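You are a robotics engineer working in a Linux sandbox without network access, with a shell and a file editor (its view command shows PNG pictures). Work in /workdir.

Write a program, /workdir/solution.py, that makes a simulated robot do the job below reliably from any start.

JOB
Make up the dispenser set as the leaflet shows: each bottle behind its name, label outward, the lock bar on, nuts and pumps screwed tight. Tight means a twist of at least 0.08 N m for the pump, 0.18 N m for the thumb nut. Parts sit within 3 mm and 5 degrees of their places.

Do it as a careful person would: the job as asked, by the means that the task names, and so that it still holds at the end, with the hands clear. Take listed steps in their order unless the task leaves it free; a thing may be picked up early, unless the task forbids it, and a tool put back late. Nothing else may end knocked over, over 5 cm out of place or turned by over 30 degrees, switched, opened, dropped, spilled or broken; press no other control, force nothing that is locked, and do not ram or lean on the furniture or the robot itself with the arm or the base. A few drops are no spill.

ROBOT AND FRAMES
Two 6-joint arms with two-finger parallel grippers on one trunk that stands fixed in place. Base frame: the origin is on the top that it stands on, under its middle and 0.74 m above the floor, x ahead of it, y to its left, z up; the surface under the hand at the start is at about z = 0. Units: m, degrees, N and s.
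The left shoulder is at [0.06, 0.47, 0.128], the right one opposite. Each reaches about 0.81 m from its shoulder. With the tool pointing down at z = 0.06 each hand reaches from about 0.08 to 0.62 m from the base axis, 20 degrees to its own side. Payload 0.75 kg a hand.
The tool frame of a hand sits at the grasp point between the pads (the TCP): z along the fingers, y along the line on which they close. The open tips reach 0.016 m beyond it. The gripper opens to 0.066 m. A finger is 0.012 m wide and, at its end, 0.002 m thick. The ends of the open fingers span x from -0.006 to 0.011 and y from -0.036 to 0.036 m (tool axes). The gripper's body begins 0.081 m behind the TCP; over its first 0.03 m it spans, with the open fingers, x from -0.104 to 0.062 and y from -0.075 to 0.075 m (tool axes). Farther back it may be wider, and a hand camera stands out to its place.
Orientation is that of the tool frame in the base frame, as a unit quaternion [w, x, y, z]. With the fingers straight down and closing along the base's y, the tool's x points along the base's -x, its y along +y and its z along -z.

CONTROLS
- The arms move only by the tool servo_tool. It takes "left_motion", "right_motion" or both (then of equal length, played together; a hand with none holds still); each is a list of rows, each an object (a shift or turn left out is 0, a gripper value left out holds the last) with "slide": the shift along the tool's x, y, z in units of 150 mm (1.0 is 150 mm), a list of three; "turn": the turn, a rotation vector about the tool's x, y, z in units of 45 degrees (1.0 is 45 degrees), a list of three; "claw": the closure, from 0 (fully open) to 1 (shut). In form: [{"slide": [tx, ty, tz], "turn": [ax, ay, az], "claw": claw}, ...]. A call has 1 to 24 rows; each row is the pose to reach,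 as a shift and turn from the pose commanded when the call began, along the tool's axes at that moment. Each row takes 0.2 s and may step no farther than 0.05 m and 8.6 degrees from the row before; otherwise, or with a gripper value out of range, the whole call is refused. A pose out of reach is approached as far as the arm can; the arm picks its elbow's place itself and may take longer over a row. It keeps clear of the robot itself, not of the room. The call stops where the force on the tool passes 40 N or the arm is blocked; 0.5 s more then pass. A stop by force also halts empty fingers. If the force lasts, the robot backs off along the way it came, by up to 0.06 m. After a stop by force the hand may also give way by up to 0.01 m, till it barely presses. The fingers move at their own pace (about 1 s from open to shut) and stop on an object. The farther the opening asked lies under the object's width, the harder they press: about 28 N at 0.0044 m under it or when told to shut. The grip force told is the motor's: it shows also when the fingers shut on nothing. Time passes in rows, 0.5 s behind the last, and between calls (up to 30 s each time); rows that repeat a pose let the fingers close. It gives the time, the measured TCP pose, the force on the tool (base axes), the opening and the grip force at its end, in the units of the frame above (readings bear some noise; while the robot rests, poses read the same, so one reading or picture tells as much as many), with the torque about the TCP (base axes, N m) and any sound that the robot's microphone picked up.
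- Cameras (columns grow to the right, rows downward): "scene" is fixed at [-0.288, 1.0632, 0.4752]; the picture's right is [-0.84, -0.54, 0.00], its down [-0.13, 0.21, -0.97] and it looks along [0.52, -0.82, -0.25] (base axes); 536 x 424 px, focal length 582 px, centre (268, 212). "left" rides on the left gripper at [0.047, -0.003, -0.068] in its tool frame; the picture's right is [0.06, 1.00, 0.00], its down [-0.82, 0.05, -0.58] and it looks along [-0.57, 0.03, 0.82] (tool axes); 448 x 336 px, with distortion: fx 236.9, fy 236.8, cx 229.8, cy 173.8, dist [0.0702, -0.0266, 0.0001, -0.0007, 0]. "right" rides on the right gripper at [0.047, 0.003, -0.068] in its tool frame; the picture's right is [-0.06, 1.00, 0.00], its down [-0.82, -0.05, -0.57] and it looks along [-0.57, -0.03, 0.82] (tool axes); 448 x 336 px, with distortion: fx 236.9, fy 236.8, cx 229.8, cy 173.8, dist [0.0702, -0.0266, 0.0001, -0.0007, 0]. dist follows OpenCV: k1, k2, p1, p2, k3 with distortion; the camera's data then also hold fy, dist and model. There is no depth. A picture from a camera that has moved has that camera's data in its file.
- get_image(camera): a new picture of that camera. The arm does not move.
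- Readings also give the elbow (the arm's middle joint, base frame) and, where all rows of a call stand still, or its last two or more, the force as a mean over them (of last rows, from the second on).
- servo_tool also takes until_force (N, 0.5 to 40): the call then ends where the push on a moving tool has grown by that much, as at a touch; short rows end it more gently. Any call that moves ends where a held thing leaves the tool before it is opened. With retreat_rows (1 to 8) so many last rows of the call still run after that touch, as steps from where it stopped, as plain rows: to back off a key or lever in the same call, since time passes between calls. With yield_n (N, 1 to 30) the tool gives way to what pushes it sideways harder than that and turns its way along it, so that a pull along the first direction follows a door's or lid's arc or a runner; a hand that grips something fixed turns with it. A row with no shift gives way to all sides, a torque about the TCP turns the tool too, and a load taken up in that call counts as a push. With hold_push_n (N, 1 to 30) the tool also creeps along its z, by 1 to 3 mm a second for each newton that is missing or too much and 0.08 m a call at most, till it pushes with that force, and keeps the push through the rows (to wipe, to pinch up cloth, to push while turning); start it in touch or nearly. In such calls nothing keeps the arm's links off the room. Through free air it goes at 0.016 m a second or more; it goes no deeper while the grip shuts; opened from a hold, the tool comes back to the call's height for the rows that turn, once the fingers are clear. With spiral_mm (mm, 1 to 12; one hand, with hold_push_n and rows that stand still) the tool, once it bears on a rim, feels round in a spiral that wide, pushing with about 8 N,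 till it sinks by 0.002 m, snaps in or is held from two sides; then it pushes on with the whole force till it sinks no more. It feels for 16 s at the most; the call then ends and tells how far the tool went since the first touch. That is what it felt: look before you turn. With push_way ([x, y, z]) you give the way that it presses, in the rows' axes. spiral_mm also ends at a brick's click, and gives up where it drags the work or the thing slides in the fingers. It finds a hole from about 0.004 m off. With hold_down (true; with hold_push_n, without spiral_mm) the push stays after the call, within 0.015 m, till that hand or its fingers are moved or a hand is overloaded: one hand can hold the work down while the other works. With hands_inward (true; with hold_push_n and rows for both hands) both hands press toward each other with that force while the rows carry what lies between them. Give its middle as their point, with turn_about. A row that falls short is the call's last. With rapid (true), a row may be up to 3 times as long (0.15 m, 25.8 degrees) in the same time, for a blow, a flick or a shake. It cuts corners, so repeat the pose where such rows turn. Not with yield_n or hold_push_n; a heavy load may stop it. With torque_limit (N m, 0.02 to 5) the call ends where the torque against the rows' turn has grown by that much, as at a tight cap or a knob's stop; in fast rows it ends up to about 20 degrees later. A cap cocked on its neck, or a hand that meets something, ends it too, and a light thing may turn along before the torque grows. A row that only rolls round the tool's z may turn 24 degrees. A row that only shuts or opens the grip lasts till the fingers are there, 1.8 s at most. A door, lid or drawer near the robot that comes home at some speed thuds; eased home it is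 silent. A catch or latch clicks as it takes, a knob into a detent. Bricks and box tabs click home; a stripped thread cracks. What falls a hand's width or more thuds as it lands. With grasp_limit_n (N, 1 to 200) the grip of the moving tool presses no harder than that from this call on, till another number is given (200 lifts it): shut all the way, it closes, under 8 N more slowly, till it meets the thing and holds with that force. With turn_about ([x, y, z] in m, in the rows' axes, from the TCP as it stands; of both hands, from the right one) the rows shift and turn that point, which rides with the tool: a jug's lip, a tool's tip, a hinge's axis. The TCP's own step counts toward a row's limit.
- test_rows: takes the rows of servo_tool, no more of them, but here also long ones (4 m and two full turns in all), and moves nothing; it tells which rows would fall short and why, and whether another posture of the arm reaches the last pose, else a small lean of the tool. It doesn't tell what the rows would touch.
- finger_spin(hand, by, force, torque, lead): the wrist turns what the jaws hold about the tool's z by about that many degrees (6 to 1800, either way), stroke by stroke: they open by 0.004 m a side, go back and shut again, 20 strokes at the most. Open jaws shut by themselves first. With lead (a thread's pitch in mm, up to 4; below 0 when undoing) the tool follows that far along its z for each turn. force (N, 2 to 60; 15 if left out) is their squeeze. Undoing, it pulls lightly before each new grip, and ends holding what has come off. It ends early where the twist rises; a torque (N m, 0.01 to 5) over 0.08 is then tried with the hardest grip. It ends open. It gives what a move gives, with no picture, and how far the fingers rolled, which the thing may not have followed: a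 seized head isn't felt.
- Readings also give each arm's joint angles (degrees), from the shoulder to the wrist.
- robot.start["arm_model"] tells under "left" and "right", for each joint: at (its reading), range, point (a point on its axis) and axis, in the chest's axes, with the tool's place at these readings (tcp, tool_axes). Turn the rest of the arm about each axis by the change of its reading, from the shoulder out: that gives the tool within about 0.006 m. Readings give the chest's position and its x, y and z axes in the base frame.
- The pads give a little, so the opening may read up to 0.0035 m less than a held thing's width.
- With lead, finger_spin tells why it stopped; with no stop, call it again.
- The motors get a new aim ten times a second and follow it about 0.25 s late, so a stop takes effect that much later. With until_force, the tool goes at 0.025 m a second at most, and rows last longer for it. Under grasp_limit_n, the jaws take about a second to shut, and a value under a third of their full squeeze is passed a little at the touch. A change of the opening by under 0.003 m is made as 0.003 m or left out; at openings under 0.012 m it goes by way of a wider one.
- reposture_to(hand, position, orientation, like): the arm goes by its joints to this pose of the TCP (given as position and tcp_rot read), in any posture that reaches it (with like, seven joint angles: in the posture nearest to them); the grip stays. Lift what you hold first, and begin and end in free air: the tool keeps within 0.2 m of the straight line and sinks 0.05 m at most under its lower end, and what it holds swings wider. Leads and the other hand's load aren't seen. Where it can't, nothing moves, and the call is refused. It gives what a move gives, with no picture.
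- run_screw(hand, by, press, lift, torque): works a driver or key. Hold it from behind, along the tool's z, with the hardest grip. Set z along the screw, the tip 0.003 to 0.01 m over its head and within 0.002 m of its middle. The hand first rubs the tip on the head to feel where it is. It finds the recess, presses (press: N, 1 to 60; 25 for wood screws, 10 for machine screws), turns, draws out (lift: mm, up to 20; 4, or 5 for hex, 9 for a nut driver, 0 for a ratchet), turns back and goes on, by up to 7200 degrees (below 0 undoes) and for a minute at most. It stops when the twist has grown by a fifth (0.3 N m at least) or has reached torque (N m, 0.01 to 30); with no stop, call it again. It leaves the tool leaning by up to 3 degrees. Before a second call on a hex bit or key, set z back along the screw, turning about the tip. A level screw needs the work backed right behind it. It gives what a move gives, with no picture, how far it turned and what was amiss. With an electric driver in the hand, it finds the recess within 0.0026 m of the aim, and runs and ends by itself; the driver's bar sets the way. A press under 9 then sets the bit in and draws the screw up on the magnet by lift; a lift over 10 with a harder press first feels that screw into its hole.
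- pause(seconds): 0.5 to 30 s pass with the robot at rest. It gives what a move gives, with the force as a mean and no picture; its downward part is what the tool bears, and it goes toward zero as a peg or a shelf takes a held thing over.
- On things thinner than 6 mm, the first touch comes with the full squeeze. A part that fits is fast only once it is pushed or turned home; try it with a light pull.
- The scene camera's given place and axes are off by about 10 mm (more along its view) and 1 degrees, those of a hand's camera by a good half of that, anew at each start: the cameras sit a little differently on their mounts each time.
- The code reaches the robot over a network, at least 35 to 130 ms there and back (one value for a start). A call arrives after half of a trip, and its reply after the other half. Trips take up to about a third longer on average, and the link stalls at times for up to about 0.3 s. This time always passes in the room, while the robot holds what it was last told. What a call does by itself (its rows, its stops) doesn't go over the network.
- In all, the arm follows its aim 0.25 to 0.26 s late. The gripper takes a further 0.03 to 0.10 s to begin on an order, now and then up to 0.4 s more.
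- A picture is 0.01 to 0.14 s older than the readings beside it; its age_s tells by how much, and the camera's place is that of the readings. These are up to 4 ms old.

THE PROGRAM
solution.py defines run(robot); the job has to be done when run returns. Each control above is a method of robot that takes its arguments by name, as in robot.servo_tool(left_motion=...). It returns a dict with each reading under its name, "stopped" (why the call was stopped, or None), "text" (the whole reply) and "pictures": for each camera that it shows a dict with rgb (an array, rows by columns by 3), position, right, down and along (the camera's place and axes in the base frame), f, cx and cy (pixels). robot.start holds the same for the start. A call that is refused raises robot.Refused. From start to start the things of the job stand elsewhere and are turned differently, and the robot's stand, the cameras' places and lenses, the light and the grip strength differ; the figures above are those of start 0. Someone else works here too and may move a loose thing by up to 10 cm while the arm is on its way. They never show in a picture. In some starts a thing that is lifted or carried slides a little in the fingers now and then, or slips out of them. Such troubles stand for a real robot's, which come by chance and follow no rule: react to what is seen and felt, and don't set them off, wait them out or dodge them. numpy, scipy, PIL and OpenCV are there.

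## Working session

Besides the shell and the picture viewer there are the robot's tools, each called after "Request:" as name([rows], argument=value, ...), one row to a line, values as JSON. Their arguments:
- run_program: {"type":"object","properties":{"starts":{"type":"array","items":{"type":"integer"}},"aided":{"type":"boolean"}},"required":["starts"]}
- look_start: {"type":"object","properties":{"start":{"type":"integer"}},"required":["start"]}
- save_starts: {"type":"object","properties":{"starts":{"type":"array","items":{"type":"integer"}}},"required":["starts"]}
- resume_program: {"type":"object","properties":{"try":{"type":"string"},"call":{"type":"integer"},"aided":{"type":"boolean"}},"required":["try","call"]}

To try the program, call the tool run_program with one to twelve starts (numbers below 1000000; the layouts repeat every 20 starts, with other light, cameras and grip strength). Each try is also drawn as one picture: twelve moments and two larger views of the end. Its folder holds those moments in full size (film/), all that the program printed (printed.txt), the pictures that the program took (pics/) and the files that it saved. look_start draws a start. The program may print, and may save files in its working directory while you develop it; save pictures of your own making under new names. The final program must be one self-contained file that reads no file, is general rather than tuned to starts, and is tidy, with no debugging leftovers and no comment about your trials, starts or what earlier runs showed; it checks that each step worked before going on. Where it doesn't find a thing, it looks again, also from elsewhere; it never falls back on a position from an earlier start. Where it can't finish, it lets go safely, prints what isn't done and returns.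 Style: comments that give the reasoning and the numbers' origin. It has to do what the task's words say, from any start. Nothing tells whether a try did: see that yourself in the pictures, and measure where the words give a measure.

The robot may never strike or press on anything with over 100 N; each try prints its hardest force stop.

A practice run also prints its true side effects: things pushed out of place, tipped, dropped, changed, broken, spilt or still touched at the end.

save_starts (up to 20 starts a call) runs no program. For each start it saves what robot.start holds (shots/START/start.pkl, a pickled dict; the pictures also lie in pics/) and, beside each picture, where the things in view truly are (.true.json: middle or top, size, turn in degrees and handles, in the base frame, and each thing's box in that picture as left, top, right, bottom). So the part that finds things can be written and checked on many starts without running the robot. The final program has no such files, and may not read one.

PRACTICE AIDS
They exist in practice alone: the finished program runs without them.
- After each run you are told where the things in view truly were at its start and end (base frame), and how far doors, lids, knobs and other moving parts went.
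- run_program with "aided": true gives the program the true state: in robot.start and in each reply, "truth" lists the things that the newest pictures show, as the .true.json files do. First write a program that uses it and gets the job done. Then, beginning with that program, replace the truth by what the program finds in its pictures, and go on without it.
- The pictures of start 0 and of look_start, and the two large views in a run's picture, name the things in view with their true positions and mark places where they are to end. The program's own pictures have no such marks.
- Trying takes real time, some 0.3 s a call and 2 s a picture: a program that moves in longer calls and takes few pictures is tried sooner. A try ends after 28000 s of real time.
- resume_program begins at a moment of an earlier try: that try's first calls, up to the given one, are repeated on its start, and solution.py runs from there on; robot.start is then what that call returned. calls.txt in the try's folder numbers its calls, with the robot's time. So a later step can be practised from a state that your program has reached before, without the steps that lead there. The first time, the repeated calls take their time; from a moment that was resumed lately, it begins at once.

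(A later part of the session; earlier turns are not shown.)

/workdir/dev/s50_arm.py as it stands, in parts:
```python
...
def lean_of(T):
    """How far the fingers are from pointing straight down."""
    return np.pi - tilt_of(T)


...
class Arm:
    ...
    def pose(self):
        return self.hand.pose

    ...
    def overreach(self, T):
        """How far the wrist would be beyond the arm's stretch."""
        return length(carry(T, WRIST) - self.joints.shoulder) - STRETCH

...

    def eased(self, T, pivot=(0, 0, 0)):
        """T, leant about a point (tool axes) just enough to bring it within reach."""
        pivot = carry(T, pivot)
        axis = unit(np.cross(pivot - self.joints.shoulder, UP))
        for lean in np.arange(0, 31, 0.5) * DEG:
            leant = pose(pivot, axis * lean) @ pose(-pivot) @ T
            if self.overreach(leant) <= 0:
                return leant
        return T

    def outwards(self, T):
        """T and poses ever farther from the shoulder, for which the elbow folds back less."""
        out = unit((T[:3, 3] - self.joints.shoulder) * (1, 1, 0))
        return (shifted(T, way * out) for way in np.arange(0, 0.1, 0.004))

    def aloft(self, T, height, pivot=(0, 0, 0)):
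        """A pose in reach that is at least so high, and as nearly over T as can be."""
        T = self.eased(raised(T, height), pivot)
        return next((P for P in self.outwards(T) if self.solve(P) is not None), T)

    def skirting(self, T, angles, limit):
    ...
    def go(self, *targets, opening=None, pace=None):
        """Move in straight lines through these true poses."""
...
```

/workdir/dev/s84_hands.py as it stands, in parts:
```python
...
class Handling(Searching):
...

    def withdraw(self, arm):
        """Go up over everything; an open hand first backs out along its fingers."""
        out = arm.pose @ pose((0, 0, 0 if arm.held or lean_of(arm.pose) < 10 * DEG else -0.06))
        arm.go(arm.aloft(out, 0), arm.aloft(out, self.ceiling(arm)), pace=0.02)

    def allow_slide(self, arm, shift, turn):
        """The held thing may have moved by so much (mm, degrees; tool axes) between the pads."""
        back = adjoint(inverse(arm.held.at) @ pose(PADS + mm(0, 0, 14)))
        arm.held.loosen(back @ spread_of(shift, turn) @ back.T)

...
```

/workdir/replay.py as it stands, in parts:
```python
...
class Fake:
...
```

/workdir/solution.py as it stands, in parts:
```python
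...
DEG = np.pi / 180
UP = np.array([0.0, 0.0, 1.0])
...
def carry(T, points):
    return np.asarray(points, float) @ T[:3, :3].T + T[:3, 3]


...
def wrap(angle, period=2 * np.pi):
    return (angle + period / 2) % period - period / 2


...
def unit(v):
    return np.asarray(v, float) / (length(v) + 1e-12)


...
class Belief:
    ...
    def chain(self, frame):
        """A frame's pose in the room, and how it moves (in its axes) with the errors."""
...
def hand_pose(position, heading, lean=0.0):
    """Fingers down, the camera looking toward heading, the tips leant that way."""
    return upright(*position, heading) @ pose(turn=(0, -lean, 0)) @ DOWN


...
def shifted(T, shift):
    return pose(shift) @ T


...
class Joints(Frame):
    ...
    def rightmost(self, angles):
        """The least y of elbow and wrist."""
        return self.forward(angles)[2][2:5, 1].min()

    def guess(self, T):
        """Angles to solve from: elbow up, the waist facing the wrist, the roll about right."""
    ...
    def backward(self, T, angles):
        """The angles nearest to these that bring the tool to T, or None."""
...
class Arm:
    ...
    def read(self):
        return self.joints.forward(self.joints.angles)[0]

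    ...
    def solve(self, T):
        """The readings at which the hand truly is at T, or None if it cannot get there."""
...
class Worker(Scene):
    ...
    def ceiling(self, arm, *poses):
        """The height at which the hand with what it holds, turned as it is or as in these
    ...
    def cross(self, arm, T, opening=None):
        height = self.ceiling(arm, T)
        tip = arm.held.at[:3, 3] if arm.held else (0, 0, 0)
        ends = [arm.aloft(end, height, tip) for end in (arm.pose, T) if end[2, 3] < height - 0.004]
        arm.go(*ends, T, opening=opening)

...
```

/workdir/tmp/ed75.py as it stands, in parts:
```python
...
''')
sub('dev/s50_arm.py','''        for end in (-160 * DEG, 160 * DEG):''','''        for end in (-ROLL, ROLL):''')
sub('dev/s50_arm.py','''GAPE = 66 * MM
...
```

```bash
cd /workdir; cat dev/s80_stand.py
```

```text
# ---------------------------------------------------------------- the stand

NUDGE = spread_of((1, 1, 0), (0, 0, 0.4))   # how far work on the stand may shift it


class StandWork(Worker):
    """Finding the stand, keeping track of it, and drawing it within reach."""

    def __init__(self, robot):
        super().__init__(robot)
        self.trays = np.empty((0, 3))   # points at which tray has been seen

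    def calibrate(self, arm):
        """Find the camera on the hand; dark things behind the fingers can spoil a try."""
        view = arm.view(arm.robot.start["pictures"][arm.side])
        for heading in (-40, 0, -80, 40):
            if self.find_camera(view):
                return
            self.travel(arm, hand_pose((0.2, arm.sign * 0.12, 0.24), arm.sign * heading * DEG))
            view = arm.view()
        raise Trouble(f"the {arm.side} camera does not show its fingers")

    def track_stand(self, view, least=0.45):
        """Look for the stand where it was, unless it fits clearly better a little way off."""
        fit, steady = self.refit(view, self.stand), self.belief.cov.copy()
        if fit.rating < 0.55 or fit.surprise > 12:      # a good fit is rated 0.6 to 0.85
            self.stand.loosen(25 * NUDGE)
            pushed = self.refit(view, self.stand)
            note("pushed", steady=fit.rating, pushed=pushed.rating)  #DEV
            if pushed.rating > max(fit.rating + 0.04, 0.5):
                fit = pushed
            else:
                self.belief.cov = steady
        if 0.45 < fit.rating < 0.65:    # one pocket along, half of its edges fit as well
            spread = 25 * NUDGE + spread_of(1, 0.3)
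            matches = [view.fit(self.stand.shape, fit.at @ pose((x, 0, 0)), spread).match
                       for x in (0, -PITCH, PITCH)]
            if max(matches) > max(matches[0] + 0.08, 0.6):
                note("alias", matches=np.array(matches))  #DEV
                return False
        return self.track(view, self.stand, least, fit)

    def find_stand(self, view, near):
        """Search the picture for the stand within 0.13 m of a place."""
        before = self.stand.pose
        if not self.find(view, self.stand, [Rest(self.stand.kind, 0, sure=(0.7, 0.15))], near, 0.13):
            return False
        # Its shape is the same end for end; a shift by hand does not turn it right round.
        if abs(wrap(yaw_of(self.stand.pose) - yaw_of(before))) > 90 * DEG:
            self.stand.turn(np.pi)
        return True

    def survey_stand(self, arm, near, agreeing=2):
        """Look at the stand from several sides, till enough pictures in a row agree."""
        run = 0
        for turn, distance, lean in ((0, 0.36, 15), (-55, 0.3, 5), (45, 0.3, 15), (0, 0.27, 0),
                                     (-30, 0.42, 20), (25, 0.42, 20), (-70, 0.33, 10), (70, 0.33, 10)):
            point = self.stand.middle if run else np.r_[near[:2], DECK]
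            heading = self.outward(arm, point) + arm.sign * turn * DEG
            view = self.look_at(arm, point, heading, distance, lean * DEG)
            if view is None:
                continue
            if self.stand.known and self.track_stand(view):
                run += 1
                self.note_trays(view)
                if run >= agreeing:
                    return
            else:
                run = int(self.find_stand(view, point))
        raise Trouble("the stand was not found")

    def note_trays(self, view):
        """Keep where the picture shows blue, at the trays' height, in the strip between the arms."""
        blue = cv2.erode((view.coloured("blue") & view.free).astype(np.uint8), np.ones((5, 5), np.uint8))
        rays = view.ray(4 * np.argwhere(blue[::4, ::4])[:, ::-1]) @ view.arm.camera.pose[:3, :3].T
        eye, rays = view.arm.camera.pose[:3, 3], rays[rays[:, 2] < -0.5]
        points = eye + rays * (0.01 - eye[2]) / rays[:, 2:]
        self.trays = np.vstack([self.trays, points[(np.abs(points[:, 1]) < 0.2) & (points[:, 0] < 0.45)]])

    def spare_reach(self, at):
        """By how much the arms can do the job with upright hands on a stand at this pose.
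        The left one brings the nuts to the posts, the right one the pumps to the pockets."""
        return -max(arm.overreach(hand_pose(carry(at, (s * x, 0, 0.165)), 0))
                    for arm, x in ((self.left, POST), (self.right, PITCH)) for s in (-1, 1))

    def berth(self):
        """The best pose for the stand: in both arms' reach, clear of mast and trays."""
        def gap(at, points):
            local = np.abs(carry(inverse(at), points)[:, :2]) - mm(137, 40)
            return np.min(local.max(1), initial=1.0)

        def merit(at):
            # A tray may be brushed, and a few blue specks are not a tray.
            rooms = gap(at, np.zeros((1, 3))) - MAST.radius - 0.005, gap(at, self.trays) + 0.005
            return min(self.spare_reach(at), max(min(rooms), 0.004)) + 0.1 * min(*rooms, 0.03)

        return max((upright(x, y, 0, yaw * DEG) for x in np.arange(0.2, 0.25, 0.005)
                    for y in np.arange(-0.01, 0.06, 0.005) for yaw in range(-10, 21, 5)), key=merit)

    def bring_stand(self):
        """The arms' reaches overlap only in a strip before the mast, so the stand is
        drawn there by its posts: it is too heavy to lift."""
        goal = self.berth()
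        note("berth", goal=goal, spare=self.spare_reach(goal))  #DEV
        for _ in range(7):
            at = self.stand.pose
            if self.spare_reach(at) > 0.003:
                return
            # The nearer post leads and the other trails; that one is then swung into line.
            inner = carry(goal, (-POST, 0, 0))
            ends = sorted((-POST, POST), key=lambda x: length(carry(at, (x, 0, 0)) - inner))
            ways = [carry(goal, (to, 0, 0)) - carry(at, (x, 0, 0)) for x, to in zip(ends, (-POST, POST))]
            k = int(length(ways[0]) < 0.03 and length(ways[1]) > length(ways[0]))
            try:
                self.drag(ends[k], carry(goal, ((-POST, POST)[k], 0, 0)))
            except Trouble as trouble:
                note("trouble", text=str(trouble))  #DEV
                self.let_go()
                self.survey_stand(self.left, self.stand.middle)
        raise Trouble("the stand could not be brought within reach")

    def drag(self, end, to):
        """Take the post at this end low down, and draw it to a place."""
        stand = self.stand

        def grip(point, heading, height=0.066):     # the stud then ends 0.019 m under the palm
            return hand_pose((*point[:2], height), heading) @ pose(-PADS)

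        post = carry(stand.pose, (end, 0, 0))
        arm = min(self.arms, key=lambda arm: max(arm.overreach(grip(p, 0)) for p in (post, to)))
        inward = heading_of(stand.middle - post)
        # The camera is to look along the stand, with 15 degrees of roll in hand either way.
        headings = [h for h in sorted(HEADINGS, key=lambda h: abs(wrap(h - inward))) if all(
            arm.solve(grip(p, h + d * DEG)) is not None for p in (post, to) for d in (-15, 15))]
        if not headings:
            raise Trouble("the stand is out of reach")
        heading = headings[0]
        self.travel(arm, arm.eased(grip(post, heading, self.ceiling(arm))), GAPE)
        if not self.track_stand(arm.view()):
            raise Trouble("the stand is no longer where it was seen")
        post = carry(stand.pose, (end, 0, 0))
        arm.go(arm.eased(grip(post, heading, 0.15)), grip(post, heading, 0.075), pace=0.02)
        arm.settle(grip(post, heading), 2.5 * MM)
        arm.set_fingers(0)
        if not 7 * MM < arm.opening < 14 * MM:      # a post is 12 mm thick
            raise Trouble("the fingers missed the post")
        try:
            # The arm gives some 0.03 m under the drag, so it is sent on by what is missing.
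            aim = to
            for _ in range(4):
                arm.go(arm.eased(grip(aim, heading)), pace=0.012)
                missing = (to - carry(arm.pose, PADS)) * (1, 1, 0)
                if length(missing) < 4 * MM or length(aim + missing - to) > 0.06:
                    break
                aim = aim + 0.9 * missing
        finally:
            self.let_go()
            # The other end has followed the post about as a trailer would.
            now, far = carry(arm.pose, PADS) * (1, 1, 0), carry(stand.pose, (-end, 0, 0))
            for s in np.linspace(0, 1, 20):
                hitch = post + s * (now - post)
                far = hitch + 2 * POST * unit(far - hitch)
            stand.put(None, upright(*(now + far) / 2, heading_of((now - far) * end)),
                      spread_of((8, 20, 0.7), (0.15, 0.15, 7)))
            note("dragged", at=stand.pose)  #DEV
        self.survey_stand(arm, stand.middle, 1)

    def let_go(self):
        """Open whichever hand is not open, without a jerk."""
        for arm in self.arms:
            if arm.opening < GAPE - 5 * MM:
                arm.relax()
                arm.set_fingers(GAPE)
```

```bash
cd /workdir; sed -n 335,450p runs/079_start246/dev.txt | cut -c1-250; echo; sed -n 1155,1172p runs/079_start100/dev.txt | cut -c1-250;  sed -n 1268,1330p runs/079_start100/dev.txt | cut -c1-200
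```

```text
221 r go [191.4 -4.5 176.3] hd -170 lean 0 off [-1.3 -0.1 0.5] [0.1 -0.6 -0.4] F [-0.7 -7.8 -3.6] lag [-0.3 0.4 -0.9 0.6 0.5 -0.4] mv [30.2 13.9 -42.8 0.4 28.6 16.6] 
222 l go [195.3 158.1 255.9] hd -79 lean 35 off [-1.0 0.8 -7.0] [1.1 0.3 0.3] F [2.6 -2.9 2.5] lag [-0.3 -0.8 -0.3 0.8 -0.1 -1.2] mv [31.6 -15.0 16.7 12.3 -34.1 -51.6] 
223 hold {'steady': 0.7565, 'slid': 0.7541}
223    r OK  lock bar r0.76 m0.77 n302 c0.00 s1 in hand [-33.3 -0.4 -18.7 0.1 0.3 -179.6]
223    r OK  stand r0.63 m0.65 n121 c0.00 s2 [224.5 2.5 -3.1] yaw 10.7 tilt 0.0
224    l OK  stand r0.68 m0.68 n669 c0.00 s2 [226.6 0.7 0.1] yaw 10.8 tilt 0.2
224    l OK  lock bar r0.87 m0.92 n112 c0.00 s6 [225.0 -0.1 160.6] yaw 10.6 tilt 0.6
224 measure {'off': [[-1.2, -0.1, 52.1], [-1.2, -1.3, 53.6]], 'turn': [0.4, -0.4, -0.3]}
225 r go [191.4 -5.7 164.5] hd -170 lean 0 off [-0.2 0.1 -1.0] [0.2 -0.5 -0.1] F [1.3 3.5 2.5] lag [-0.3 0.3 -0.3 0.5 0.6 -0.7] mv [0.0 0.3 2.6 -0.3 -2.7 -0.1] 
226 hold {'steady': 0.7279, 'slid': 0.7286}
226    r OK  lock bar r0.73 m0.74 n302 c0.00 s0 in hand [-33.3 -0.4 -18.9 0.4 0.4 -179.6]
226 pushed {'steady': 0.5408, 'pushed': 0.5468}
226    r OK  stand r0.54 m0.57 n133 c0.00 s6 [225.5 1.8 -2.0] yaw 10.6 tilt 0.4
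227    l OK  stand r0.68 m0.68 n626 c0.00 s1 [225.0 1.4 0.1] yaw 10.6 tilt 0.2
227    l OK  lock bar r0.71 m0.85 n120 c0.00 s19 [224.4 0.9 145.3] yaw 10.6 tilt 0.5
227 measure {'off': [[-0.3, -0.7, 37.1], [-0.3, -1.0, 37.9]], 'turn': [-0.2, -0.2, -0.1]}
228 r go [191.4 -5.9 160.8] hd -170 lean 1 off [0.0 0.9 -2.6] [-0.2 -0.2 0.1] F [1.3 7.9 0.9] lag [-0.2 -0.9 0.3 0.4 0.1 -0.5] mv [0.0 0.2 0.8 -0.0 -1.0 -0.1] 
229 r go [191.4 -5.9 160.8] hd -170 lean 1 off [-0.5 -0.5 -2.4] [-0.6 -0.2 0.1] F [0.7 2.0 -2.7] lag [-0.4 -1.2 -0.1 0.6 -0.1 -0.5] mv [0.0 0.0 -0.1 -0.1 0.5 0.0] 
230 r go [191.5 -6.0 141.8] hd -170 lean 1 off [-0.3 0.6 2.2] [0.4 -0.3 0.3] F [0.2 6.5 2.1] lag [-0.4 -0.2 0.2 0.6 0.1 -0.4] mv [-0.0 -0.3 3.2 0.1 -4.0 -0.2] 
231 hold {'steady': 0.5211, 'slid': 0.7934}
231    r OK  lock bar r0.79 m0.80 n298 c0.00 s1 in hand [-33.9 -0.3 -21.1 6.3 -0.3 -179.6]
231 pushed {'steady': 0.5291, 'pushed': 0.5326}
231    r OK  stand r0.53 m0.54 n248 c0.00 s3 [224.1 1.1 -0.6] yaw 10.6 tilt 0.5
232    l OK  stand r0.66 m0.67 n581 c0.00 s2 [225.0 1.2 0.1] yaw 10.6 tilt 0.1
232    l OK  lock bar r0.83 m0.87 n148 c0.00 s6 [225.2 0.4 123.2] yaw 10.8 tilt 2.7
232 measure {'off': [[0.5, -1.5, 21.0], [0.3, -0.7, 9.6]], 'turn': [1.2, 2.7, 0.2]}
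233 INJECTED DROP lock bar [224.7 1.1 123.2] yaw 10.7 tilt 2.8
234 CALL reposture_to {'hand': 'right', 'position': [0.1959472913357972, 0.0001608618463751774, 0.14401838765617614], 'orientation': [-0.019271726926018112, 0.9933223330937797, 0.1069659067523181, 0.03869932701060421], 'like': [75.27506174818095, 24.
235 TROUBLE {'text': 'the right arm was stopped: injected'}
236 CALL reposture_to {'hand': 'right', 'position': [0.19514692498927133, -0.0019064114598197884, 0.1409768452204969], 'orientation': [-0.015251098979749508, 0.9933966161749396, 0.10796740111739578, 0.035687634385667764], 'like': [75.23756029513527, 
237 r go [190.2 -7.3 183.3] hd -169 lean 1 off [6.4 -1.7 -9.1] [-0.6 -0.0 0.2] F [4.2 2.5 -7.1] lag [0.5 -1.5 -1.4 0.5 0.9 0.5] mv [-0.7 -0.0 -6.4 -0.2 7.0 -1.0] 
238 CALL servo_tool {} t 374.2 stopped in row 11 (right hand): the held thing left the tool; the commanded pose is now the measured one
238 r go [330.0 -320.0 240.0] hd -0 lean 0 off [-84.9 191.0 -39.6] [-0.4 1.3 117.4] F [-0.3 -1.9 -0.5] lag [-0.1 -0.4 -0.1 0.2 -0.0 -0.1] mv [-12.1 -18.3 21.6 0.3 -1.6 61.3] stopped in row 11 (right hand): the held thing left the tool; the commanded 
238 TROUBLE {'text': 'the right arm was stopped: stopped in row 11 (right hand): the held thing left the tool; the commanded pose'}
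239 CALL reposture_to {'hand': 'right', 'position': [0.25179088836032515, -0.1253329547908118, 0.198268773833636], 'orientation': [-0.008279526373292283, 0.8618244543667657, -0.5063954471449594, 0.027453786793755486], 'like': [62.559675988211765, 6.3
241 r go [330.0 -320.0 240.0] hd -0 lean 0 off [-1.7 1.2 -6.5] [-0.4 1.2 0.2] F [4.0 3.1 2.0] lag [-0.3 -1.1 -0.2 -0.1 0.1 0.3] mv [-32.4 -15.2 11.1 0.8 4.2 84.8] 
242 l go [182.5 122.0 286.8] hd -71 lean 15 off [-1.5 -0.7 -10.0] [1.3 0.9 0.5] F [-1.1 4.9 -3.5] lag [0.0 -0.4 -1.3 -0.3 0.1 -0.3] mv [10.5 17.5 -27.0 -13.0 27.1 24.3] 
243 pushed {'steady': 0.1296, 'pushed': 0.1555}
243    l BAD stand r0.13 m0.13 n526 c0.00 s0 [224.8 1.3 -0.3] yaw 10.6 tilt 0.2
243    find stand NOT FOUND
244 l go [259.6 49.9 249.5] hd -126 lean 5 off [-0.2 -0.4 -12.5] [1.5 0.6 0.4] F [-4.6 7.8 -4.7] lag [-0.2 -0.5 -1.4 0.2 0.4 -0.8] mv [-7.7 28.5 -31.4 3.9 15.4 -61.9] 
245 pushed {'steady': 0.1604, 'pushed': 0.1658}
245    l BAD stand r0.16 m0.17 n651 c0.00 s10 [228.9 -13.2 4.4] yaw 9.9 tilt 0.9
245    find stand NOT FOUND
246 l go [138.3 42.9 235.9] hd -26 lean 15 off [1.6 -2.9 -13.1] [1.9 0.5 0.5] F [1.5 -8.3 2.5] lag [0.4 -2.3 0.7 -0.4 -0.5 0.2] mv [22.4 -11.3 20.4 -16.8 -14.1 121.9] 
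247 pushed {'steady': 0.1501, 'pushed': 0.15}
247    l BAD stand r0.15 m0.18 n615 c0.00 s22 [245.9 2.0 10.0] yaw 7.0 tilt 1.4
247    find stand NOT FOUND
248 l go [214.3 31.5 225.2] hd -71 lean 0 off [0.6 -0.9 -13.6] [1.6 0.8 0.4] F [-3.4 9.6 -4.3] lag [0.0 -1.0 -0.8 -0.1 0.1 -0.6] mv [-14.6 12.6 -17.8 12.7 12.6 -59.9] 
249 pushed {'steady': 0.1833, 'pushed': 0.1836}
249    l BAD stand r0.18 m0.20 n636 c0.00 s13 [231.5 -13.1 6.8] yaw 10.4 tilt 1.8
249    find stand NOT FOUND
250 l go [259.0 183.6 322.6] hd -101 lean 20 off [1.3 -1.6 -6.4] [1.1 0.7 0.6] F [3.7 -5.6 3.5] lag [-0.4 -1.2 0.2 0.6 -0.1 -1.2] mv [-24.0 -31.0 23.1 15.3 -5.0 -51.3] 
251 pushed {'steady': 0.1812, 'pushed': 0.1823}
251    l BAD stand r0.18 m0.18 n460 c0.00 s4 [225.2 -1.7 5.6] yaw 13.7 tilt 1.5
251    l OK  find stand r0.59 m0.60 n406 c0.00 s1 [239.2 -64.9 -0.1] yaw 158.9 tilt 0.2
252 l go [111.5 68.7 317.7] hd -47 lean 20 off [-0.3 -2.6 -10.3] [1.6 0.4 0.6] F [1.1 6.3 -4.6] lag [0.2 -0.9 -0.5 -0.3 -0.5 -0.2] mv [43.0 9.4 -9.4 -28.8 -2.3 92.8] 
253 pushed {'steady': 0.4878, 'pushed': 0.4875}
253    l OK  stand r0.49 m0.51 n455 c0.00 s9 [241.2 -64.2 -1.3] yaw -20.9 tilt 1.0
253 berth {'goal': '[215.0 0.0 0.0] yaw 10.0 tilt 0.0', 'spare': 0.0181}
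254 l go [330.0 320.0 240.0] hd -0 lean 0 off [-6.8 3.3 -4.6] [0.4 0.6 0.2] F [-0.6 -0.2 1.2] lag [-0.2 0.6 -1.5 0.2 0.3 -0.6] mv [-59.7 -11.7 25.2 12.6 0.9 -12.1] 
255 r go [127.9 -24.2 211.1] hd -15 lean 0 off [0.3 -0.3 -11.5] [-1.3 -0.0 -0.3] F [-0.5 -7.5 -1.6] lag [0.0 -0.5 -1.3 0.2 0.6 -0.0] mv [52.1 28.2 -29.8 -0.3 1.5 67.6] 
256    r OK  stand r0.58 m0.60 n580 c0.00 s7 [242.4 -65.4 0.1] yaw -21.1 tilt 0.7
257 r go [128.5 -22.6 75.0] hd -15 lean 0 off [0.3 -4.4 -7.3] [-1.2 0.1 -0.2] F [-0.4 1.5 2.6] lag [0.1 -0.2 -0.3 0.1 -0.1 -0.1] mv [0.0 4.7 18.4 -0.5 -23.1 0.2] 
258 r go [128.5 -22.6 66.0] hd -15 lean 0 off [-0.1 -4.5 -7.9] [-1.3 0.3 -0.2] F [0.0 0.2 1.8] lag [0.2 -0.3 -0.2 0.0 -0.2 -0.4] mv [-0.0 0.8 0.7 0.2 -1.4 -0.2] 
259 r go [128.5 -22.6 66.0] hd -15 lean 0 off [0.5 -3.2 -7.0] [-1.1 -0.1 0.0] F [1.0 -1.2 -2.6] lag [0.2 -1.4 -1.1 0.1 -0.2 -0.1] mv [0.1 0.0 -0.2 -0.4 -0.0 0.0] 
260 r go [128.5 -22.6 66.0] hd -15 lean 0 off [-0.5 -1.4 -3.1] [-0.3 0.2 -0.2] F [-0.1 1.7 -2.1] lag [0.1 -1.3 -1.3 0.1 0.1 -0.3] mv [-0.0 -0.5 -0.0 0.4 -0.3 0.1] 
261 r go [128.5 -22.6 66.0] hd -15 lean 0 off [-0.6 0.2 -0.7] [-0.1 0.3 0.1] F [-1.0 -1.2 -3.2] lag [0.1 -1.5 -1.0 -0.3 -0.0 -0.2] mv [-0.0 0.0 -0.5 0.1 0.4 -0.3] 
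262 trouble {'text': 'the fingers missed the post'}
263 CALL reposture_to {'hand': 'left', 'position': [0.32891820715332093, 0.31986014266722923, 0.23534263907464822], 'orientation': [0.0011199961743396296, -0.0019573199549852128, 0.9999928242093936, -0.0030440165709398497], 'like': [29.01687642027522
265 CALL reposture_to {'hand': 'right', 'position': [0.13089258299426004, -0.010981822196326985, 0.07083159733636898], 'orientation': [0.024375248292795294, 0.11134824241007509, 0.9932949804526487, 0.01930020700468968], 'like': [82.40217521629707, 24
267 r go [330.0 -320.0 240.0] hd -0 lean 0 off [-2.2 -0.7 -4.2] [-0.8 0.6 0.1] F [-0.4 0.8 -1.7] lag [-0.4 -1.0 -0.6 0.2 -0.2 -0.5] mv [-51.5 -33.6 11.4 -0.9 22.4 -67.2] 
268 l go [199.2 55.5 286.8] hd -71 lean 15 off [-0.2 -1.6 -10.8] [1.5 0.3 0.0] F [-1.4 7.1 -4.3] lag [-0.1 -0.6 -0.9 0.1 -0.1 -0.6] mv [42.7 17.4 -28.1 -0.4 -4.5 -28.9] 
269 pushed {'steady': 0.4568, 'pushed': 0.4535}
269    l OK  stand r0.46 m0.47 n556 c0.00 s7 [239.3 -64.5 -0.9] yaw -21.0 tilt 0.7
270 l go [256.9 -8.8 244.6] hd -106 lean 5 off [-0.2 -2.0 -11.1] [1.4 0.7 -0.0] F [-5.6 10.6 -5.8] lag [-0.2 -1.2 0.2 -0.0 -0.5 -0.5] mv [-5.0 30.6 -41.2 3.5 21.7 -39.0] 
271 pushed {'steady': 0.4026, 'pushed': 0.4083}
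271    l BAD stand r0.40 m0.41 n640 c0.00 s2 [240.1 -65.0 0.5] yaw -21.0 tilt 0.5
271    find stand NOT FOUND
272 l go [154.0 -22.9 235.9] hd -26 lean 15 off [0.0 -0.4 -15.6] [1.9 0.2 -0.2] F [2.5 -11.1 4.4] lag [0.1 -1.5 -0.8 -0.1 0.3 0.5] mv [17.1 -12.1 24.3 -14.9 -16.1 94.6] 
273    l OK  stand r0.59 m0.59 n475 c0.00 s1 [240.7 -65.8 0.4] yaw -21.2 tilt 0.8
274 l go [217.7 1.7 209.7] hd -71 lean 12 off [-0.8 0.5 -17.1] [2.0 0.5 -0.1] F [2.7 -8.8 1.9] lag [-0.2 -1.7 -0.7 0.2 0.2 -0.4] mv [-12.2 -5.5 13.4 11.8 -11.7 -55.6] 
275 pushed {'steady': 0.4382, 'pushed': 0.4453}
275    l BAD stand r0.44 m0.44 n711 c0.00 s2 [239.7 -66.2 0.5] yaw -21.1 tilt 0.6
275    find stand NOT FOUND
276 l go [276.7 116.0 322.6] hd -101 lean 20 off [2.2 0.5 -17.0] [2.1 1.4 0.3] F [0.4 -2.7 -2.6] lag [0.0 -1.4 -1.3 0.4 0.3 -0.4] mv [-20.1 -15.3 1.2 14.7 12.9 -47.0] 
277    l OK  stand r0.56 m0.57 n494 c0.00 s3 [239.8 -65.3 0.4] yaw -21.0 tilt 1.3
278 l go [112.1 67.9 318.4] hd -46 lean 20 off [-1.9 -0.8 -9.3] [1.3 0.2 -0.1] F [0.8 -3.4 1.4] lag [-0.1 -1.0 -0.5 -0.2 0.0 0.2] mv [37.9 -3.7 4.2 -27.6 -3.2 88.1] 
279 pushed {'steady': 0.5053, 'pushed': 0.5104}
279    l OK  stand r0.51 m0.51 n454 c0.00 s2 [241.6 -63.6 -0.2] yaw -20.8 tilt 1.5
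280 l go [330.0 320.0 240.0] hd -0 lean 0 off [-3.3 0.8 -4.2] [0.3 0.6 -0.2] F [-1.8 -0.1 -0.1] lag [-0.3 -0.2 -0.6 0.1 0.2 -0.3] mv [-60.0 -11.0 24.5 13.0 0.7 -11.9] 
281 r go [128.6 -21.9 211.0] hd -15 lean 0 off [0.3 -1.8 -8.4] [-1.0 0.3 -0.1] F [-1.1 -7.6 -2.5] lag [0.3 -0.2 -1.6 -0.1 0.5 0.4] mv [51.4 29.3 -31.4 0.7 2.6 66.6] 
282 pushed {'steady': 0.5321, 'pushed': 0.5377}
282    r OK  stand r0.53 m0.58 n580 c0.00 s14 [240.3 -66.1 0.8] yaw -21.0 tilt 0.5
283 r go [128.7 -22.8 75.0] hd -15 lean 0 off [2.8 -1.4 -6.5] [-0.9 -0.0 -0.6] F [1.2 1.6 2.3] lag [0.3 -0.6 0.3 0.1 -0.1 -0.2] mv [-0.2 4.8 18.6 -0.5 -23.4 0.6] 
284 r go [128.7 -22.8 66.0] hd -15 lean 0 off [2.4 -2.4 -3.1] [-0.6 0.0 -0.2] F [1.2 2.9 1.7] lag [0.4 -0.8 0.0 0.2 -0.2 -0.3] mv [-0.0 0.1 1.1 0.1 -1.4 -0.4] 
285 r go [128.7 -22.8 66.0] hd -15 lean 0 off [-0.4 -0.9 -2.4] [-0.5 0.1 -0.3] F [-0.3 -4.7 -1.8] lag [0.3 -1.0 -0.6 0.0 -0.4 0.0] mv [0.3 0.1 -0.3 0.1 0.1 0.4] 
286 trouble {'text': 'the fingers missed the post'}
287 CALL reposture_to {'hand': 'right', 'position': [0.12967148602289447, -0.01311015104836466, 0.062111594926171326], 'orientation': [0.024173397046185555, 0.11512648204417548, 0.9930281069163156, 0.0075311939012322375], 'like': [82.52213906336664, 
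289 r go [330.0 -320.0 240.0] hd -0 lean 0 off [-4.3 -0.6 -4.9] [-0.7 0.9 0.3] F [0.5 1.3 -1.0] lag [-0.4 -0.6 -0.7 -0.0 -0.4 -0.5] mv [-51.0 -34.1 11.8 -1.0 22.2 -67.1] 
290 l go [199.3 55.0 286.8] hd -71 lean 15 off [2.4 -0.4 -10.2] [1.4 0.2 0.0] F [-1.5 7.1 -3.5] lag [0.3 -0.5 -1.0 0.1 0.0 -0.1] mv [42.4 17.4 -27.6 -0.6 -3.9 -28.9] 
291 pushed {'steady': 0.479, 'pushed': 0.484}
291    l OK  stand r0.48 m0.48 n558 c0.00 s3 [239.5 -65.3 -0.3] yaw -21.1 tilt 0.6
292 l go [256.9 -8.8 245.3] hd -106 lean 5 off [0.7 0.9 -13.0] [1.6 0.6 -0.2] F [-4.5 11.1 -5.3] lag [-0.0 0.1 -2.5 0.1 0.8 -0.0] mv [-4.7 29.3 -38.4 3.2 20.2 -38.9] 
293 pushed {'steady': 0.4074, 'pushed': 0.4151}
293    l BAD stand r0.41 m0.41 n626 c0.00 s1 [239.6 -65.1 1.1] yaw -20.9 tilt 0.7
293    find stand NOT FOUND
294 l go [154.0 -23.3 235.9] hd -26 lean 15 off [2.3 -1.3 -17.8] [1.8 0.4 0.1] F [1.9 -10.9 3.5] lag [0.4 -1.8 -0.7 -0.3 0.5 0.4] mv [17.1 -11.0 22.7 -14.8 -15.8 95.2] 
295    l OK  stand r0.60 m0.61 n459 c0.00 s1 [239.4 -65.4 1.8] yaw -21.2 tilt 0.7
296 l go [216.8 2.2 211.1] hd -71 lean 12 off [-0.7 1.9 -17.7] [1.8 0.8 -0.0] F [2.5 -8.9 2.3] lag [-0.0 -1.4 -1.3 -0.1 0.5 -0.3] mv [-12.1 -5.9 13.5 12.1 -11.3 -56.1] 
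297 pushed {'steady': 0.4511, 'pushed': 0.4545}
297    l OK  stand r0.45 m0.46 n710 c0.00 s3 [240.3 -66.5 1.5] yaw -21.1 tilt 0.8
298 l go [330.0 320.0 240.0] hd -0 lean 0 off [-1.7 0.7 -6.1] [0.7 0.9 0.1] F [5.5 -3.0 1.9] lag [-0.2 -0.8 -0.4 0.0 0.1 0.1] mv [-42.3 -29.0 29.1 -0.3 10.8 29.4] 
299 r go [127.8 -22.8 211.0] hd -15 lean 0 off [0.7 -1.2 -6.5] [-1.4 0.3 -0.0] F [-0.3 -7.3 -3.0] lag [0.3 -0.5 -0.6 0.0 -0.5 0.4] mv [51.1 29.9 -32.7 0.6 3.6 66.4] 
300    r OK  stand r0.57 m0.60 n575 c0.00 s10 [239.9 -65.7 0.7] yaw -21.0 tilt 0.5
301 r go [128.2 -22.5 75.0] hd -15 lean 0 off [1.0 -3.7 -6.9] [-0.9 0.1 -0.5] F [-0.3 0.9 2.1] lag [0.2 -0.1 -0.4 -0.0 0.1 -0.2] mv [-0.1 3.5 21.2 -0.1 -25.3 0.6] 

914 salvage {'side': 'right', 'lean': 65.0, 'hand': '[166.6 -262.7 25.0] yaw -122.4 tilt 25.4', 'to': '[282.1 11.1 135.2] yaw 95.6 tilt 0.1', 'then': '[283.0 1.3 151.6] yaw -84.2 tilt 65.0', 'room': 0.011, 'ways': 16}
915 r go [183.6 -232.9 97.3] hd 58 lean 25 off [0.2 -3.3 -4.1] [-0.5 0.4 -0.0] F [0.7 0.6 2.5] lag [0.4 0.0 -0.3 0.0 0.3 0.0] mv [19.5 24.4 -12.4 -10.7 8.8 117.1] 
916    r OK  pump r0.56 m0.58 n148 c0.00 s3 [158.3 -275.1 20.2] yaw 136.1 tilt 89.9
917 r go [173.3 -251.2 55.6] hd 59 lean 25 off [-0.5 -2.2 -1.5] [-0.5 -0.2 -0.0] F [1.0 2.0 1.4] lag [-0.2 -0.2 0.0 0.4 -0.0 -0.7] mv [-0.1 0.0 8.2 0.5 -9.1 -1.7] 
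918    r OK  pump r0.48 m0.49 n187 c0.00 s2 [157.9 -276.5 19.5] yaw -163.8 tilt 88.1
919 r go [166.7 -262.3 28.5] hd 60 lean 27 off [-2.1 -2.5 -2.8] [-0.9 0.4 0.3] F [-0.2 0.8 1.8] lag [-0.3 -0.2 0.1 0.2 -0.3 -0.3] mv [-0.5 3.3 3.5 1.1 -4.1 -1.8] 
920 r go [166.7 -262.3 28.5] hd 60 lean 27 off [-1.5 -2.3 -3.1] [-0.8 0.5 0.2] F [-1.4 -2.0 -2.9] lag [-0.2 -1.1 -0.6 0.1 -0.2 0.2] mv [-0.1 0.0 -0.0 0.0 -0.1 -0.1] 
921 r go [166.7 -262.3 28.5] hd 60 lean 27 off [-1.2 -1.7 -2.7] [-0.6 0.2 -0.1] F [-1.0 -0.6 -2.5] lag [-0.3 -1.3 -0.7 0.1 0.1 0.2] mv [-0.0 -0.2 0.0 0.0 -0.2 0.3] 
922 r go [166.7 -262.3 28.5] hd 60 lean 27 off [-0.2 -0.5 -1.3] [-0.0 -0.1 -0.0] F [0.1 0.2 -2.8] lag [-0.2 -1.1 -0.8 0.1 0.5 -0.5] mv [-0.1 -0.4 -0.0 0.0 -0.2 -0.1] 
923 gripped {'opening': 0.0304, 'squeeze': 32.9}
924 r go [167.1 -262.8 58.1] hd 60 lean 27 off [-0.5 -1.3 0.4] [-0.2 -0.0 -0.2] F [-0.6 -0.5 -3.3] lag [-0.1 -1.0 -0.9 0.1 0.2 0.0] mv [-0.0 -4.1 -1.8 -0.1 6.0 0.5] 
925 hold {'steady': 0.5211, 'slid': 0.5408}
925    r OK  pump r0.52 m0.55 n177 c0.00 s10 in hand [-13.0 -1.1 -12.4 2.6 69.4 1.6]
925 unreachable {'T': '[166.7 -263.3 277.0] yaw -119.9 tilt 26.8'}
925 TROUBLE {'text': 'the right hand cannot reach [ 0.167 -0.263  0.277]'}
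926 CALL reposture_to {'hand': 'right', 'position': [0.17387104416872518, -0.2738518314638448, 0.06446166773510698], 'orientation': [-0.2079644201799877, -0.5044386171740561, 0.8254787479169262, -0.14448985493878552], 'like': [61.72423872885996, 5.14
926 measure {'off': [[-174.9, -261.8, -67.6]], 'turn': [-20.3, 99.1, 53.4]}
927 r go [166.7 -263.5 203.8] hd 60 lean 27 off [-2.4 -1.0 -2.1] [-0.7 0.3 -0.3] F [0.1 0.0 -4.2] lag [-0.3 -0.8 -1.0 -0.1 0.1 -0.2] mv [0.2 -10.9 -16.7 0.3 28.3 1.7] 
995 CALL reposture_to {'hand': 'right', 'position': [0.1747956309769056, -0.27100608626621653, 0.210448276865792], 'orientation': [-0.26158358123083403, -0.4831031930113251, 0.8050697850320275, -0.223
995 measure {'off': [[-173.0, -261.8, 69.2]], 'turn': [-1.9, 92.0, 79.9]}
995 unreachable {'T': '[168.3 -262.4 259.1] yaw -119.7 tilt 37.0'}
995 TROUBLE {'text': 'the right hand cannot reach [ 0.168 -0.262  0.259]'}
996 CALL reposture_to {'hand': 'right', 'position': [0.174715670688589, -0.2707032389245963, 0.20998055587662623], 'orientation': [-0.2616470449088355, -0.4830626291610302, 0.8050575416962381, -0.2237
996 measure {'off': [[-172.4, -261.5, 68.2]], 'turn': [-2.1, 92.0, 80.0]}
997 r go [172.0 -260.8 54.3] hd 55 lean 41 off [-0.8 -0.7 -3.1] [-0.7 0.3 -0.4] F [-0.1 1.3 2.1] lag [0.1 -0.5 0.4 -0.2 -0.1 -0.3] mv [-1.3 16.4 12.3 1.1 -23.6 3.5] 
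998 hold {'steady': 0.5403, 'slid': 0.5504}
998    r OK  pump r0.54 m0.55 n183 c0.00 s0 in hand [-5.9 0.2 -21.6 12.6 44.3 28.7]
999 r go [172.0 -260.8 36.5] hd 55 lean 41 off [-0.4 -1.4 -2.8] [-0.7 0.4 -0.2] F [0.4 1.5 2.4] lag [0.2 -0.4 0.4 -0.2 -0.1 0.0] mv [-0.1 2.1 1.0 -0.2 -2.9 0.1] 
1000 r go [172.0 -260.8 36.5] hd 55 lean 41 off [0.2 -1.2 -2.1] [-0.5 0.1 -0.1] F [1.9 2.8 -3.0] lag [0.3 -1.3 -0.1 -0.0 -0.0 -0.3] mv [0.0 -0.2 0.0 -0.2 -0.1 0.0] 
1001 r go [172.0 -260.8 20.5] hd 55 lean 41 off [-0.9 -1.5 2.6] [0.1 -0.2 0.0] F [2.1 3.3 10.5] lag [0.2 0.3 -0.1 0.1 -0.2 -0.4] mv [0.2 1.0 0.9 0.0 -2.5 0.0] 
1002 CALL reposture_to {'hand': 'right', 'position': [0.1788894461484487, -0.27056681484252254, 0.03212949759759878], 'orientation': [-0.28654688527873196, -0.46637882763896144, 0.8024129607450583, -0
1004 r go [189.6 -226.8 194.3] hd 55 lean 41 off [-0.8 -1.0 -3.9] [-0.7 0.5 0.5] F [-1.6 0.4 -3.7] lag [-0.1 -1.3 -0.9 0.2 0.2 0.2] mv [0.2 -8.8 -23.5 -0.2 33.1 -0.4] 
1005 r go [330.0 -320.0 240.0] hd -0 lean 0 off [-2.0 0.6 -3.0] [-0.5 0.6 0.4] F [4.8 1.8 2.1] lag [-0.4 -1.0 0.0 0.2 -0.3 0.3] mv [-32.8 -20.6 6.2 0.2 -26.8 24.3] 
1005 left zeros [-1.3 -0.2 0.2 1.0 0.8 -1.4] mount [-4.3 -3.5 4.1] sag [0.0 -0.0 -0.0 0.0 -0.0 -0.0]
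1005 right zeros [-1.0 -0.6 0.1 4.5 -2.5 0.4] mount [0.7 -3.2 -4.2] sag [0.1 -0.3 -0.0 0.0 -0.0 -0.0]
1005 stand [217.6 -1.2 0.6] yaw 10.6 tilt 0.1
1005 pump [162.6 -277.0 12.2] yaw 141.5 tilt 86.8
1005 pump rack [392.6 -329.6 -4.3] yaw -1.1 tilt 0.2
1005 real 1488 cpu 383
```

View /workdir/runs/079_start246/film.png

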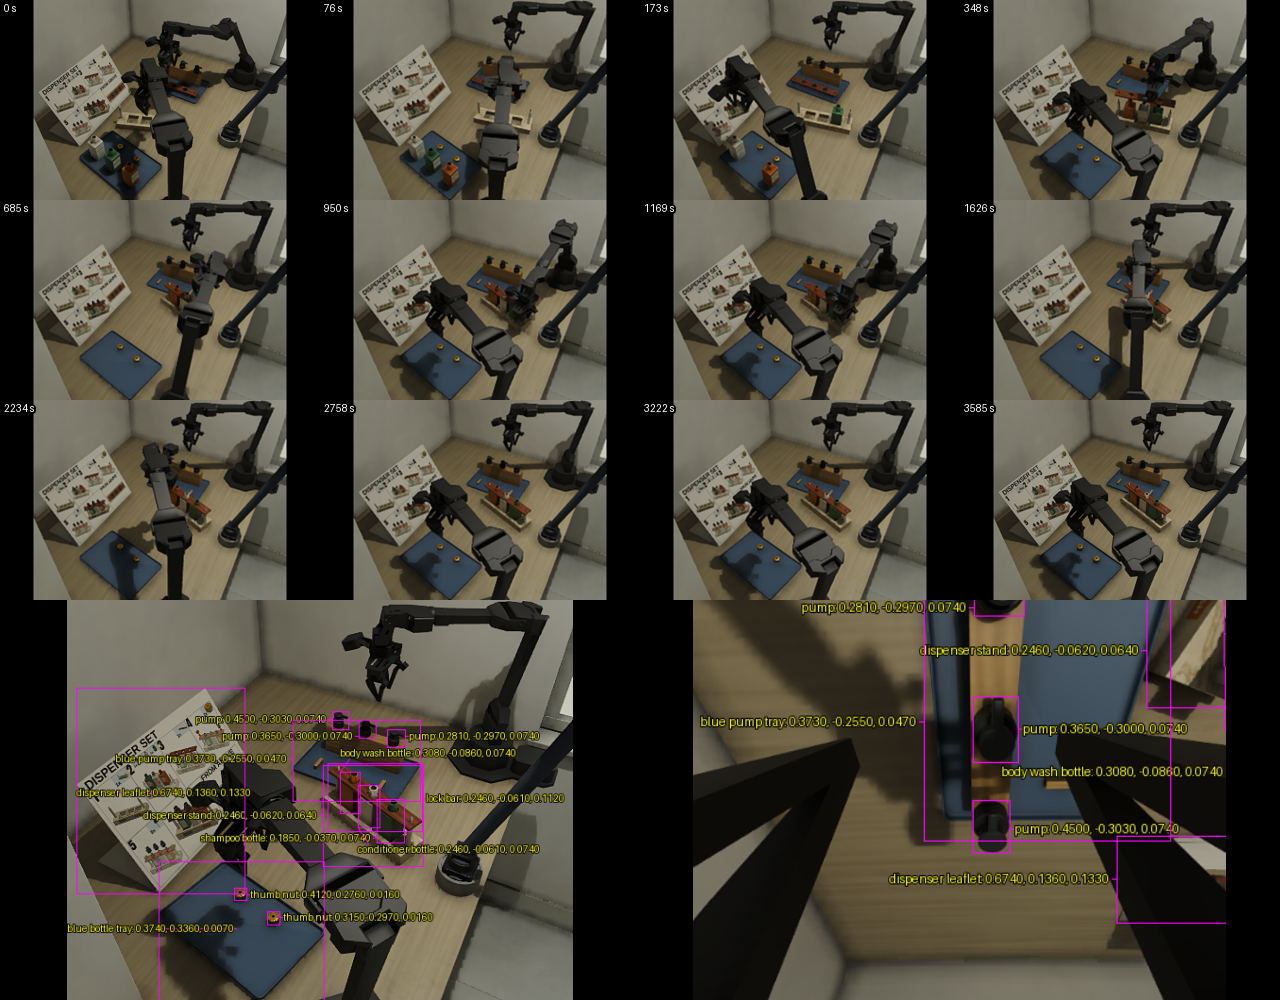

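```bash
cd /workdir; cat > tmp/al.py <<'E'
import pickle,numpy as np,sys
g={'__name__':'x'}; exec(open('solution.py').read(),g); globals().update(g)
import replay
f=replay.Fake('/workdir/runs/079_start100')
job=g['Job'](f); arm=job.right
for z in (0.2,0.24,0.277,0.3):
  for lean in (37,27,15,0):
    T=hand_pose((0.167,-0.263,z),60*DEG,lean*DEG)
    out=unit((T[:3,3]-arm.joints.shoulder)*(1,1,0))
    ok=[w for w in np.arange(0,0.3,0.01) if arm.solve(shifted(T,w*out)) is not None]
    a=arm.joints.backward(T,arm.joints.guess(T))
    print(z,lean,ok[:1],ok[-1:],None if a is None else (wrap(a)/DEG).round(), None if a is None else round(arm.joints.rightmost(a),3))
print(arm.joints.limits/DEG)
E
PYTHONPATH=. python3 tmp/al.py; sed -n 1,60p runs/079_start246/calls.txt | tail -3; ls runs/079_start246/v23[0-9].jpg
```

```text
58 98.8 s servo_tool
59 98.9 s get_image
60 101.2 s servo_tool
runs/079_start246/v231.jpg
runs/079_start246/v232.jpgTraceback (most recent call last):
  File "/workdir/tmp/al.py", line 2, in <module>
    g={'__name__':'x'}; exec(open('solution.py').read(),g); globals().update(g)
                        ~~~~^^^^^^^^^^^^^^^^^^^^^^^^^^^^^^
  File "<string>", line 15, in <module>
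ModuleNotFoundError: No module named 'cv2'
```

```bash
cd /workdir; PYTHONPATH=.:$PYTHONPATH python3 tmp/al.py
```

```text
0.2 37 [np.float64(0.15)] [np.float64(0.29)] [ 65. -49. 141.  -4.  51.   7.] -0.64
0.2 27 [np.float64(0.13)] [np.float64(0.29)] [ 64. -42. 134.  -2.  61.   5.] -0.612
0.2 15 [np.float64(0.09)] [np.float64(0.29)] [ 63. -34. 127.  -1.  72.   3.] -0.575
0.2 0 [np.float64(0.04)] [np.float64(0.29)] [ 63. -24. 119.   0.  85.   3.] -0.528
0.24 37 [np.float64(0.16)] [np.float64(0.29)] [ 65. -49. 133.  -4.  59.   6.] -0.639
0.24 27 [np.float64(0.13)] [np.float64(0.29)] [ 64. -42. 127.  -2.  68.   4.] -0.611
0.24 15 [np.float64(0.09)] [np.float64(0.29)] [ 63. -34. 119.  -1.  79.   3.] -0.575
0.24 0 [np.float64(0.04)] [np.float64(0.27)] [ 63. -24. 111.   0.  93.   3.] -0.529
0.277 37 [np.float64(0.16)] [np.float64(0.29)] [ 65. -47. 125.  -4.  65.   6.] -0.634
0.277 27 [np.float64(0.13)] [np.float64(0.29)] [ 64. -41. 119.  -2.  75.   4.] -0.606
0.277 15 [np.float64(0.09)] [np.float64(0.29)] [ 63. -33. 112.  -1.  86.   3.] -0.571
0.277 0 [np.float64(0.04)] [np.float64(0.25)] [ 63. -23. 104.   0. 100.   3.] -0.526
0.3 37 [np.float64(0.16)] [np.float64(0.29)] [ 65. -46. 121.  -3.  69.   5.] -0.63
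0.3 27 [np.float64(0.13)] [np.float64(0.29)] [ 64. -40. 114.  -2.  79.   4.] -0.602
0.3 15 [np.float64(0.09)] [np.float64(0.29)] [ 63. -32. 107.  -1.  90.   3.] -0.566
0.3 0 [np.float64(0.03)] [np.float64(0.23)] [ 63. -22.  98.   0. 104.   3.] -0.522
[[-175.  175.]
 [-104.   70.]
 [   2.  178.]
 [-175.  175.]
 [  12.  126.]
 [-175.  175.]]
```

```bash
cd /workdir; sed -i 's/for lean in (37,27,15,0)/for lean in (-37,-27,-15,-5)/' tmp/al.py; PYTHONPATH=.:$PYTHONPATH python3 tmp/al.py
```

```text
0.2 -37 [np.float64(0.0)] [np.float64(0.11)] [ 62.   0. 103.   1. 114.   2.] -0.416
0.2 -27 [np.float64(0.0)] [np.float64(0.18)] [ 62.  -6. 106.   1. 107.   2.] -0.445
0.2 -15 [np.float64(0.0)] [np.float64(0.25)] [ 62. -14. 111.   1.  97.   2.] -0.481
0.2 -5 [np.float64(0.02)] [np.float64(0.28)] [ 62. -20. 116.   0.  89.   2.] -0.512
0.24 -37 [np.float64(0.0)] [np.float64(0.03)] [ 62.  -1.  97.   1. 121.   2.] -0.422
0.24 -27 [np.float64(0.0)] [np.float64(0.13)] [ 62.  -7. 100.   1. 114.   2.] -0.449
0.24 -15 [np.float64(0.0)] [np.float64(0.22)] [ 62. -14. 104.   1. 105.   2.] -0.483
0.24 -5 [np.float64(0.02)] [np.float64(0.26)] [ 62. -21. 109.   0.  97.   2.] -0.514
0.277 -37 [] [] [ 62.  -1.  90.   1. 128.   2.] -0.423
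0.277 -27 [np.float64(0.0)] [np.float64(0.05)] [ 62.  -7.  92.   1. 121.   2.] -0.448
0.277 -15 [np.float64(0.0)] [np.float64(0.17)] [ 62. -14.  97.   1. 112.   2.] -0.481
0.277 -5 [np.float64(0.02)] [np.float64(0.23)] [ 62. -20. 101.   0. 104.   2.] -0.511
0.3 -37 [] [] [ 62.  -1.  85.   1. 133.   2.] -0.422
0.3 -27 [] [] [ 62.  -6.  87.   1. 126.   2.] -0.446
0.3 -15 [np.float64(0.0)] [np.float64(0.13)] [ 62. -13.  92.   1. 116.   2.] -0.478
0.3 -5 [np.float64(0.02)] [np.float64(0.21)] [ 62. -19.  96.   0. 108.   2.] -0.507
[[-175.  175.]
 [-104.   70.]
 [   2.  178.]
 [-175.  175.]
 [  12.  126.]
 [-175.  175.]]
```

```bash
cd /workdir; python3 - <<'E'
p='dev/s50_arm.py'; s=open(p).read()
a=s.index('    def eased(self'); b=s.index('    def outwards(self')
s=s[:a]+'''    def leanings(self, T, pivot):
        """T, leant ever farther about a point (tool axes), the tips away from the shoulder."""
        pivot = carry(T, pivot)
        axis = unit(np.cross(pivot - self.joints.shoulder, UP))
        return (pose(pivot, axis * lean) @ pose(-pivot) @ T for lean in np.arange(0, 31, 0.5) * DEG)

    def eased(self, T, pivot=(0, 0, 0)):
        """T, leant just enough to bring it within the arm's stretch."""
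        return next((P for P in self.leanings(T, pivot) if self.overreach(P) <= 0), T)

'''+s[b:]
old='''        return next((P for P in self.outwards(T) if self.solve(P) is not None), T)
'''
new='''        poses = itertools.chain(self.outwards(T), self.leanings(T, pivot))
        return next((P for P in poses if self.solve(P) is not None), T)
'''
assert old in s; open(p,'w').write(s.replace(old,new))
p='dev/s84_hands.py'; s=open(p).read()
old=s[s.index('    def withdraw(self'):s.index('    def allow_slide(self')]
new='''    def withdraw(self, arm):
        """Go up over everything. An open hand first backs out along its fingers; a held
        thing gets more room, as it may have slid and hang lower than it is thought to."""
        out = arm.pose @ pose((0, 0, 0 if arm.held or lean_of(arm.pose) < 10 * DEG else -0.06))
        height = self.ceiling(arm) + (0.025 if arm.held else 0)
        arm.go(arm.aloft(out, 0), arm.aloft(out, height), pace=0.02)

'''
open(p,'w').write(s.replace(old,new))
E
python3 build.py final; cp solution.py tmp/final_080.py; grep -n "note(\|#DEV\|_Dev\|open(" solution.py; python3 -m pyflakes solution.py 2>&1 | head; awk 'length>112' solution.py | wc -l
```

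```text
2578 lines
python3.13: No module named pyflakes
0
```

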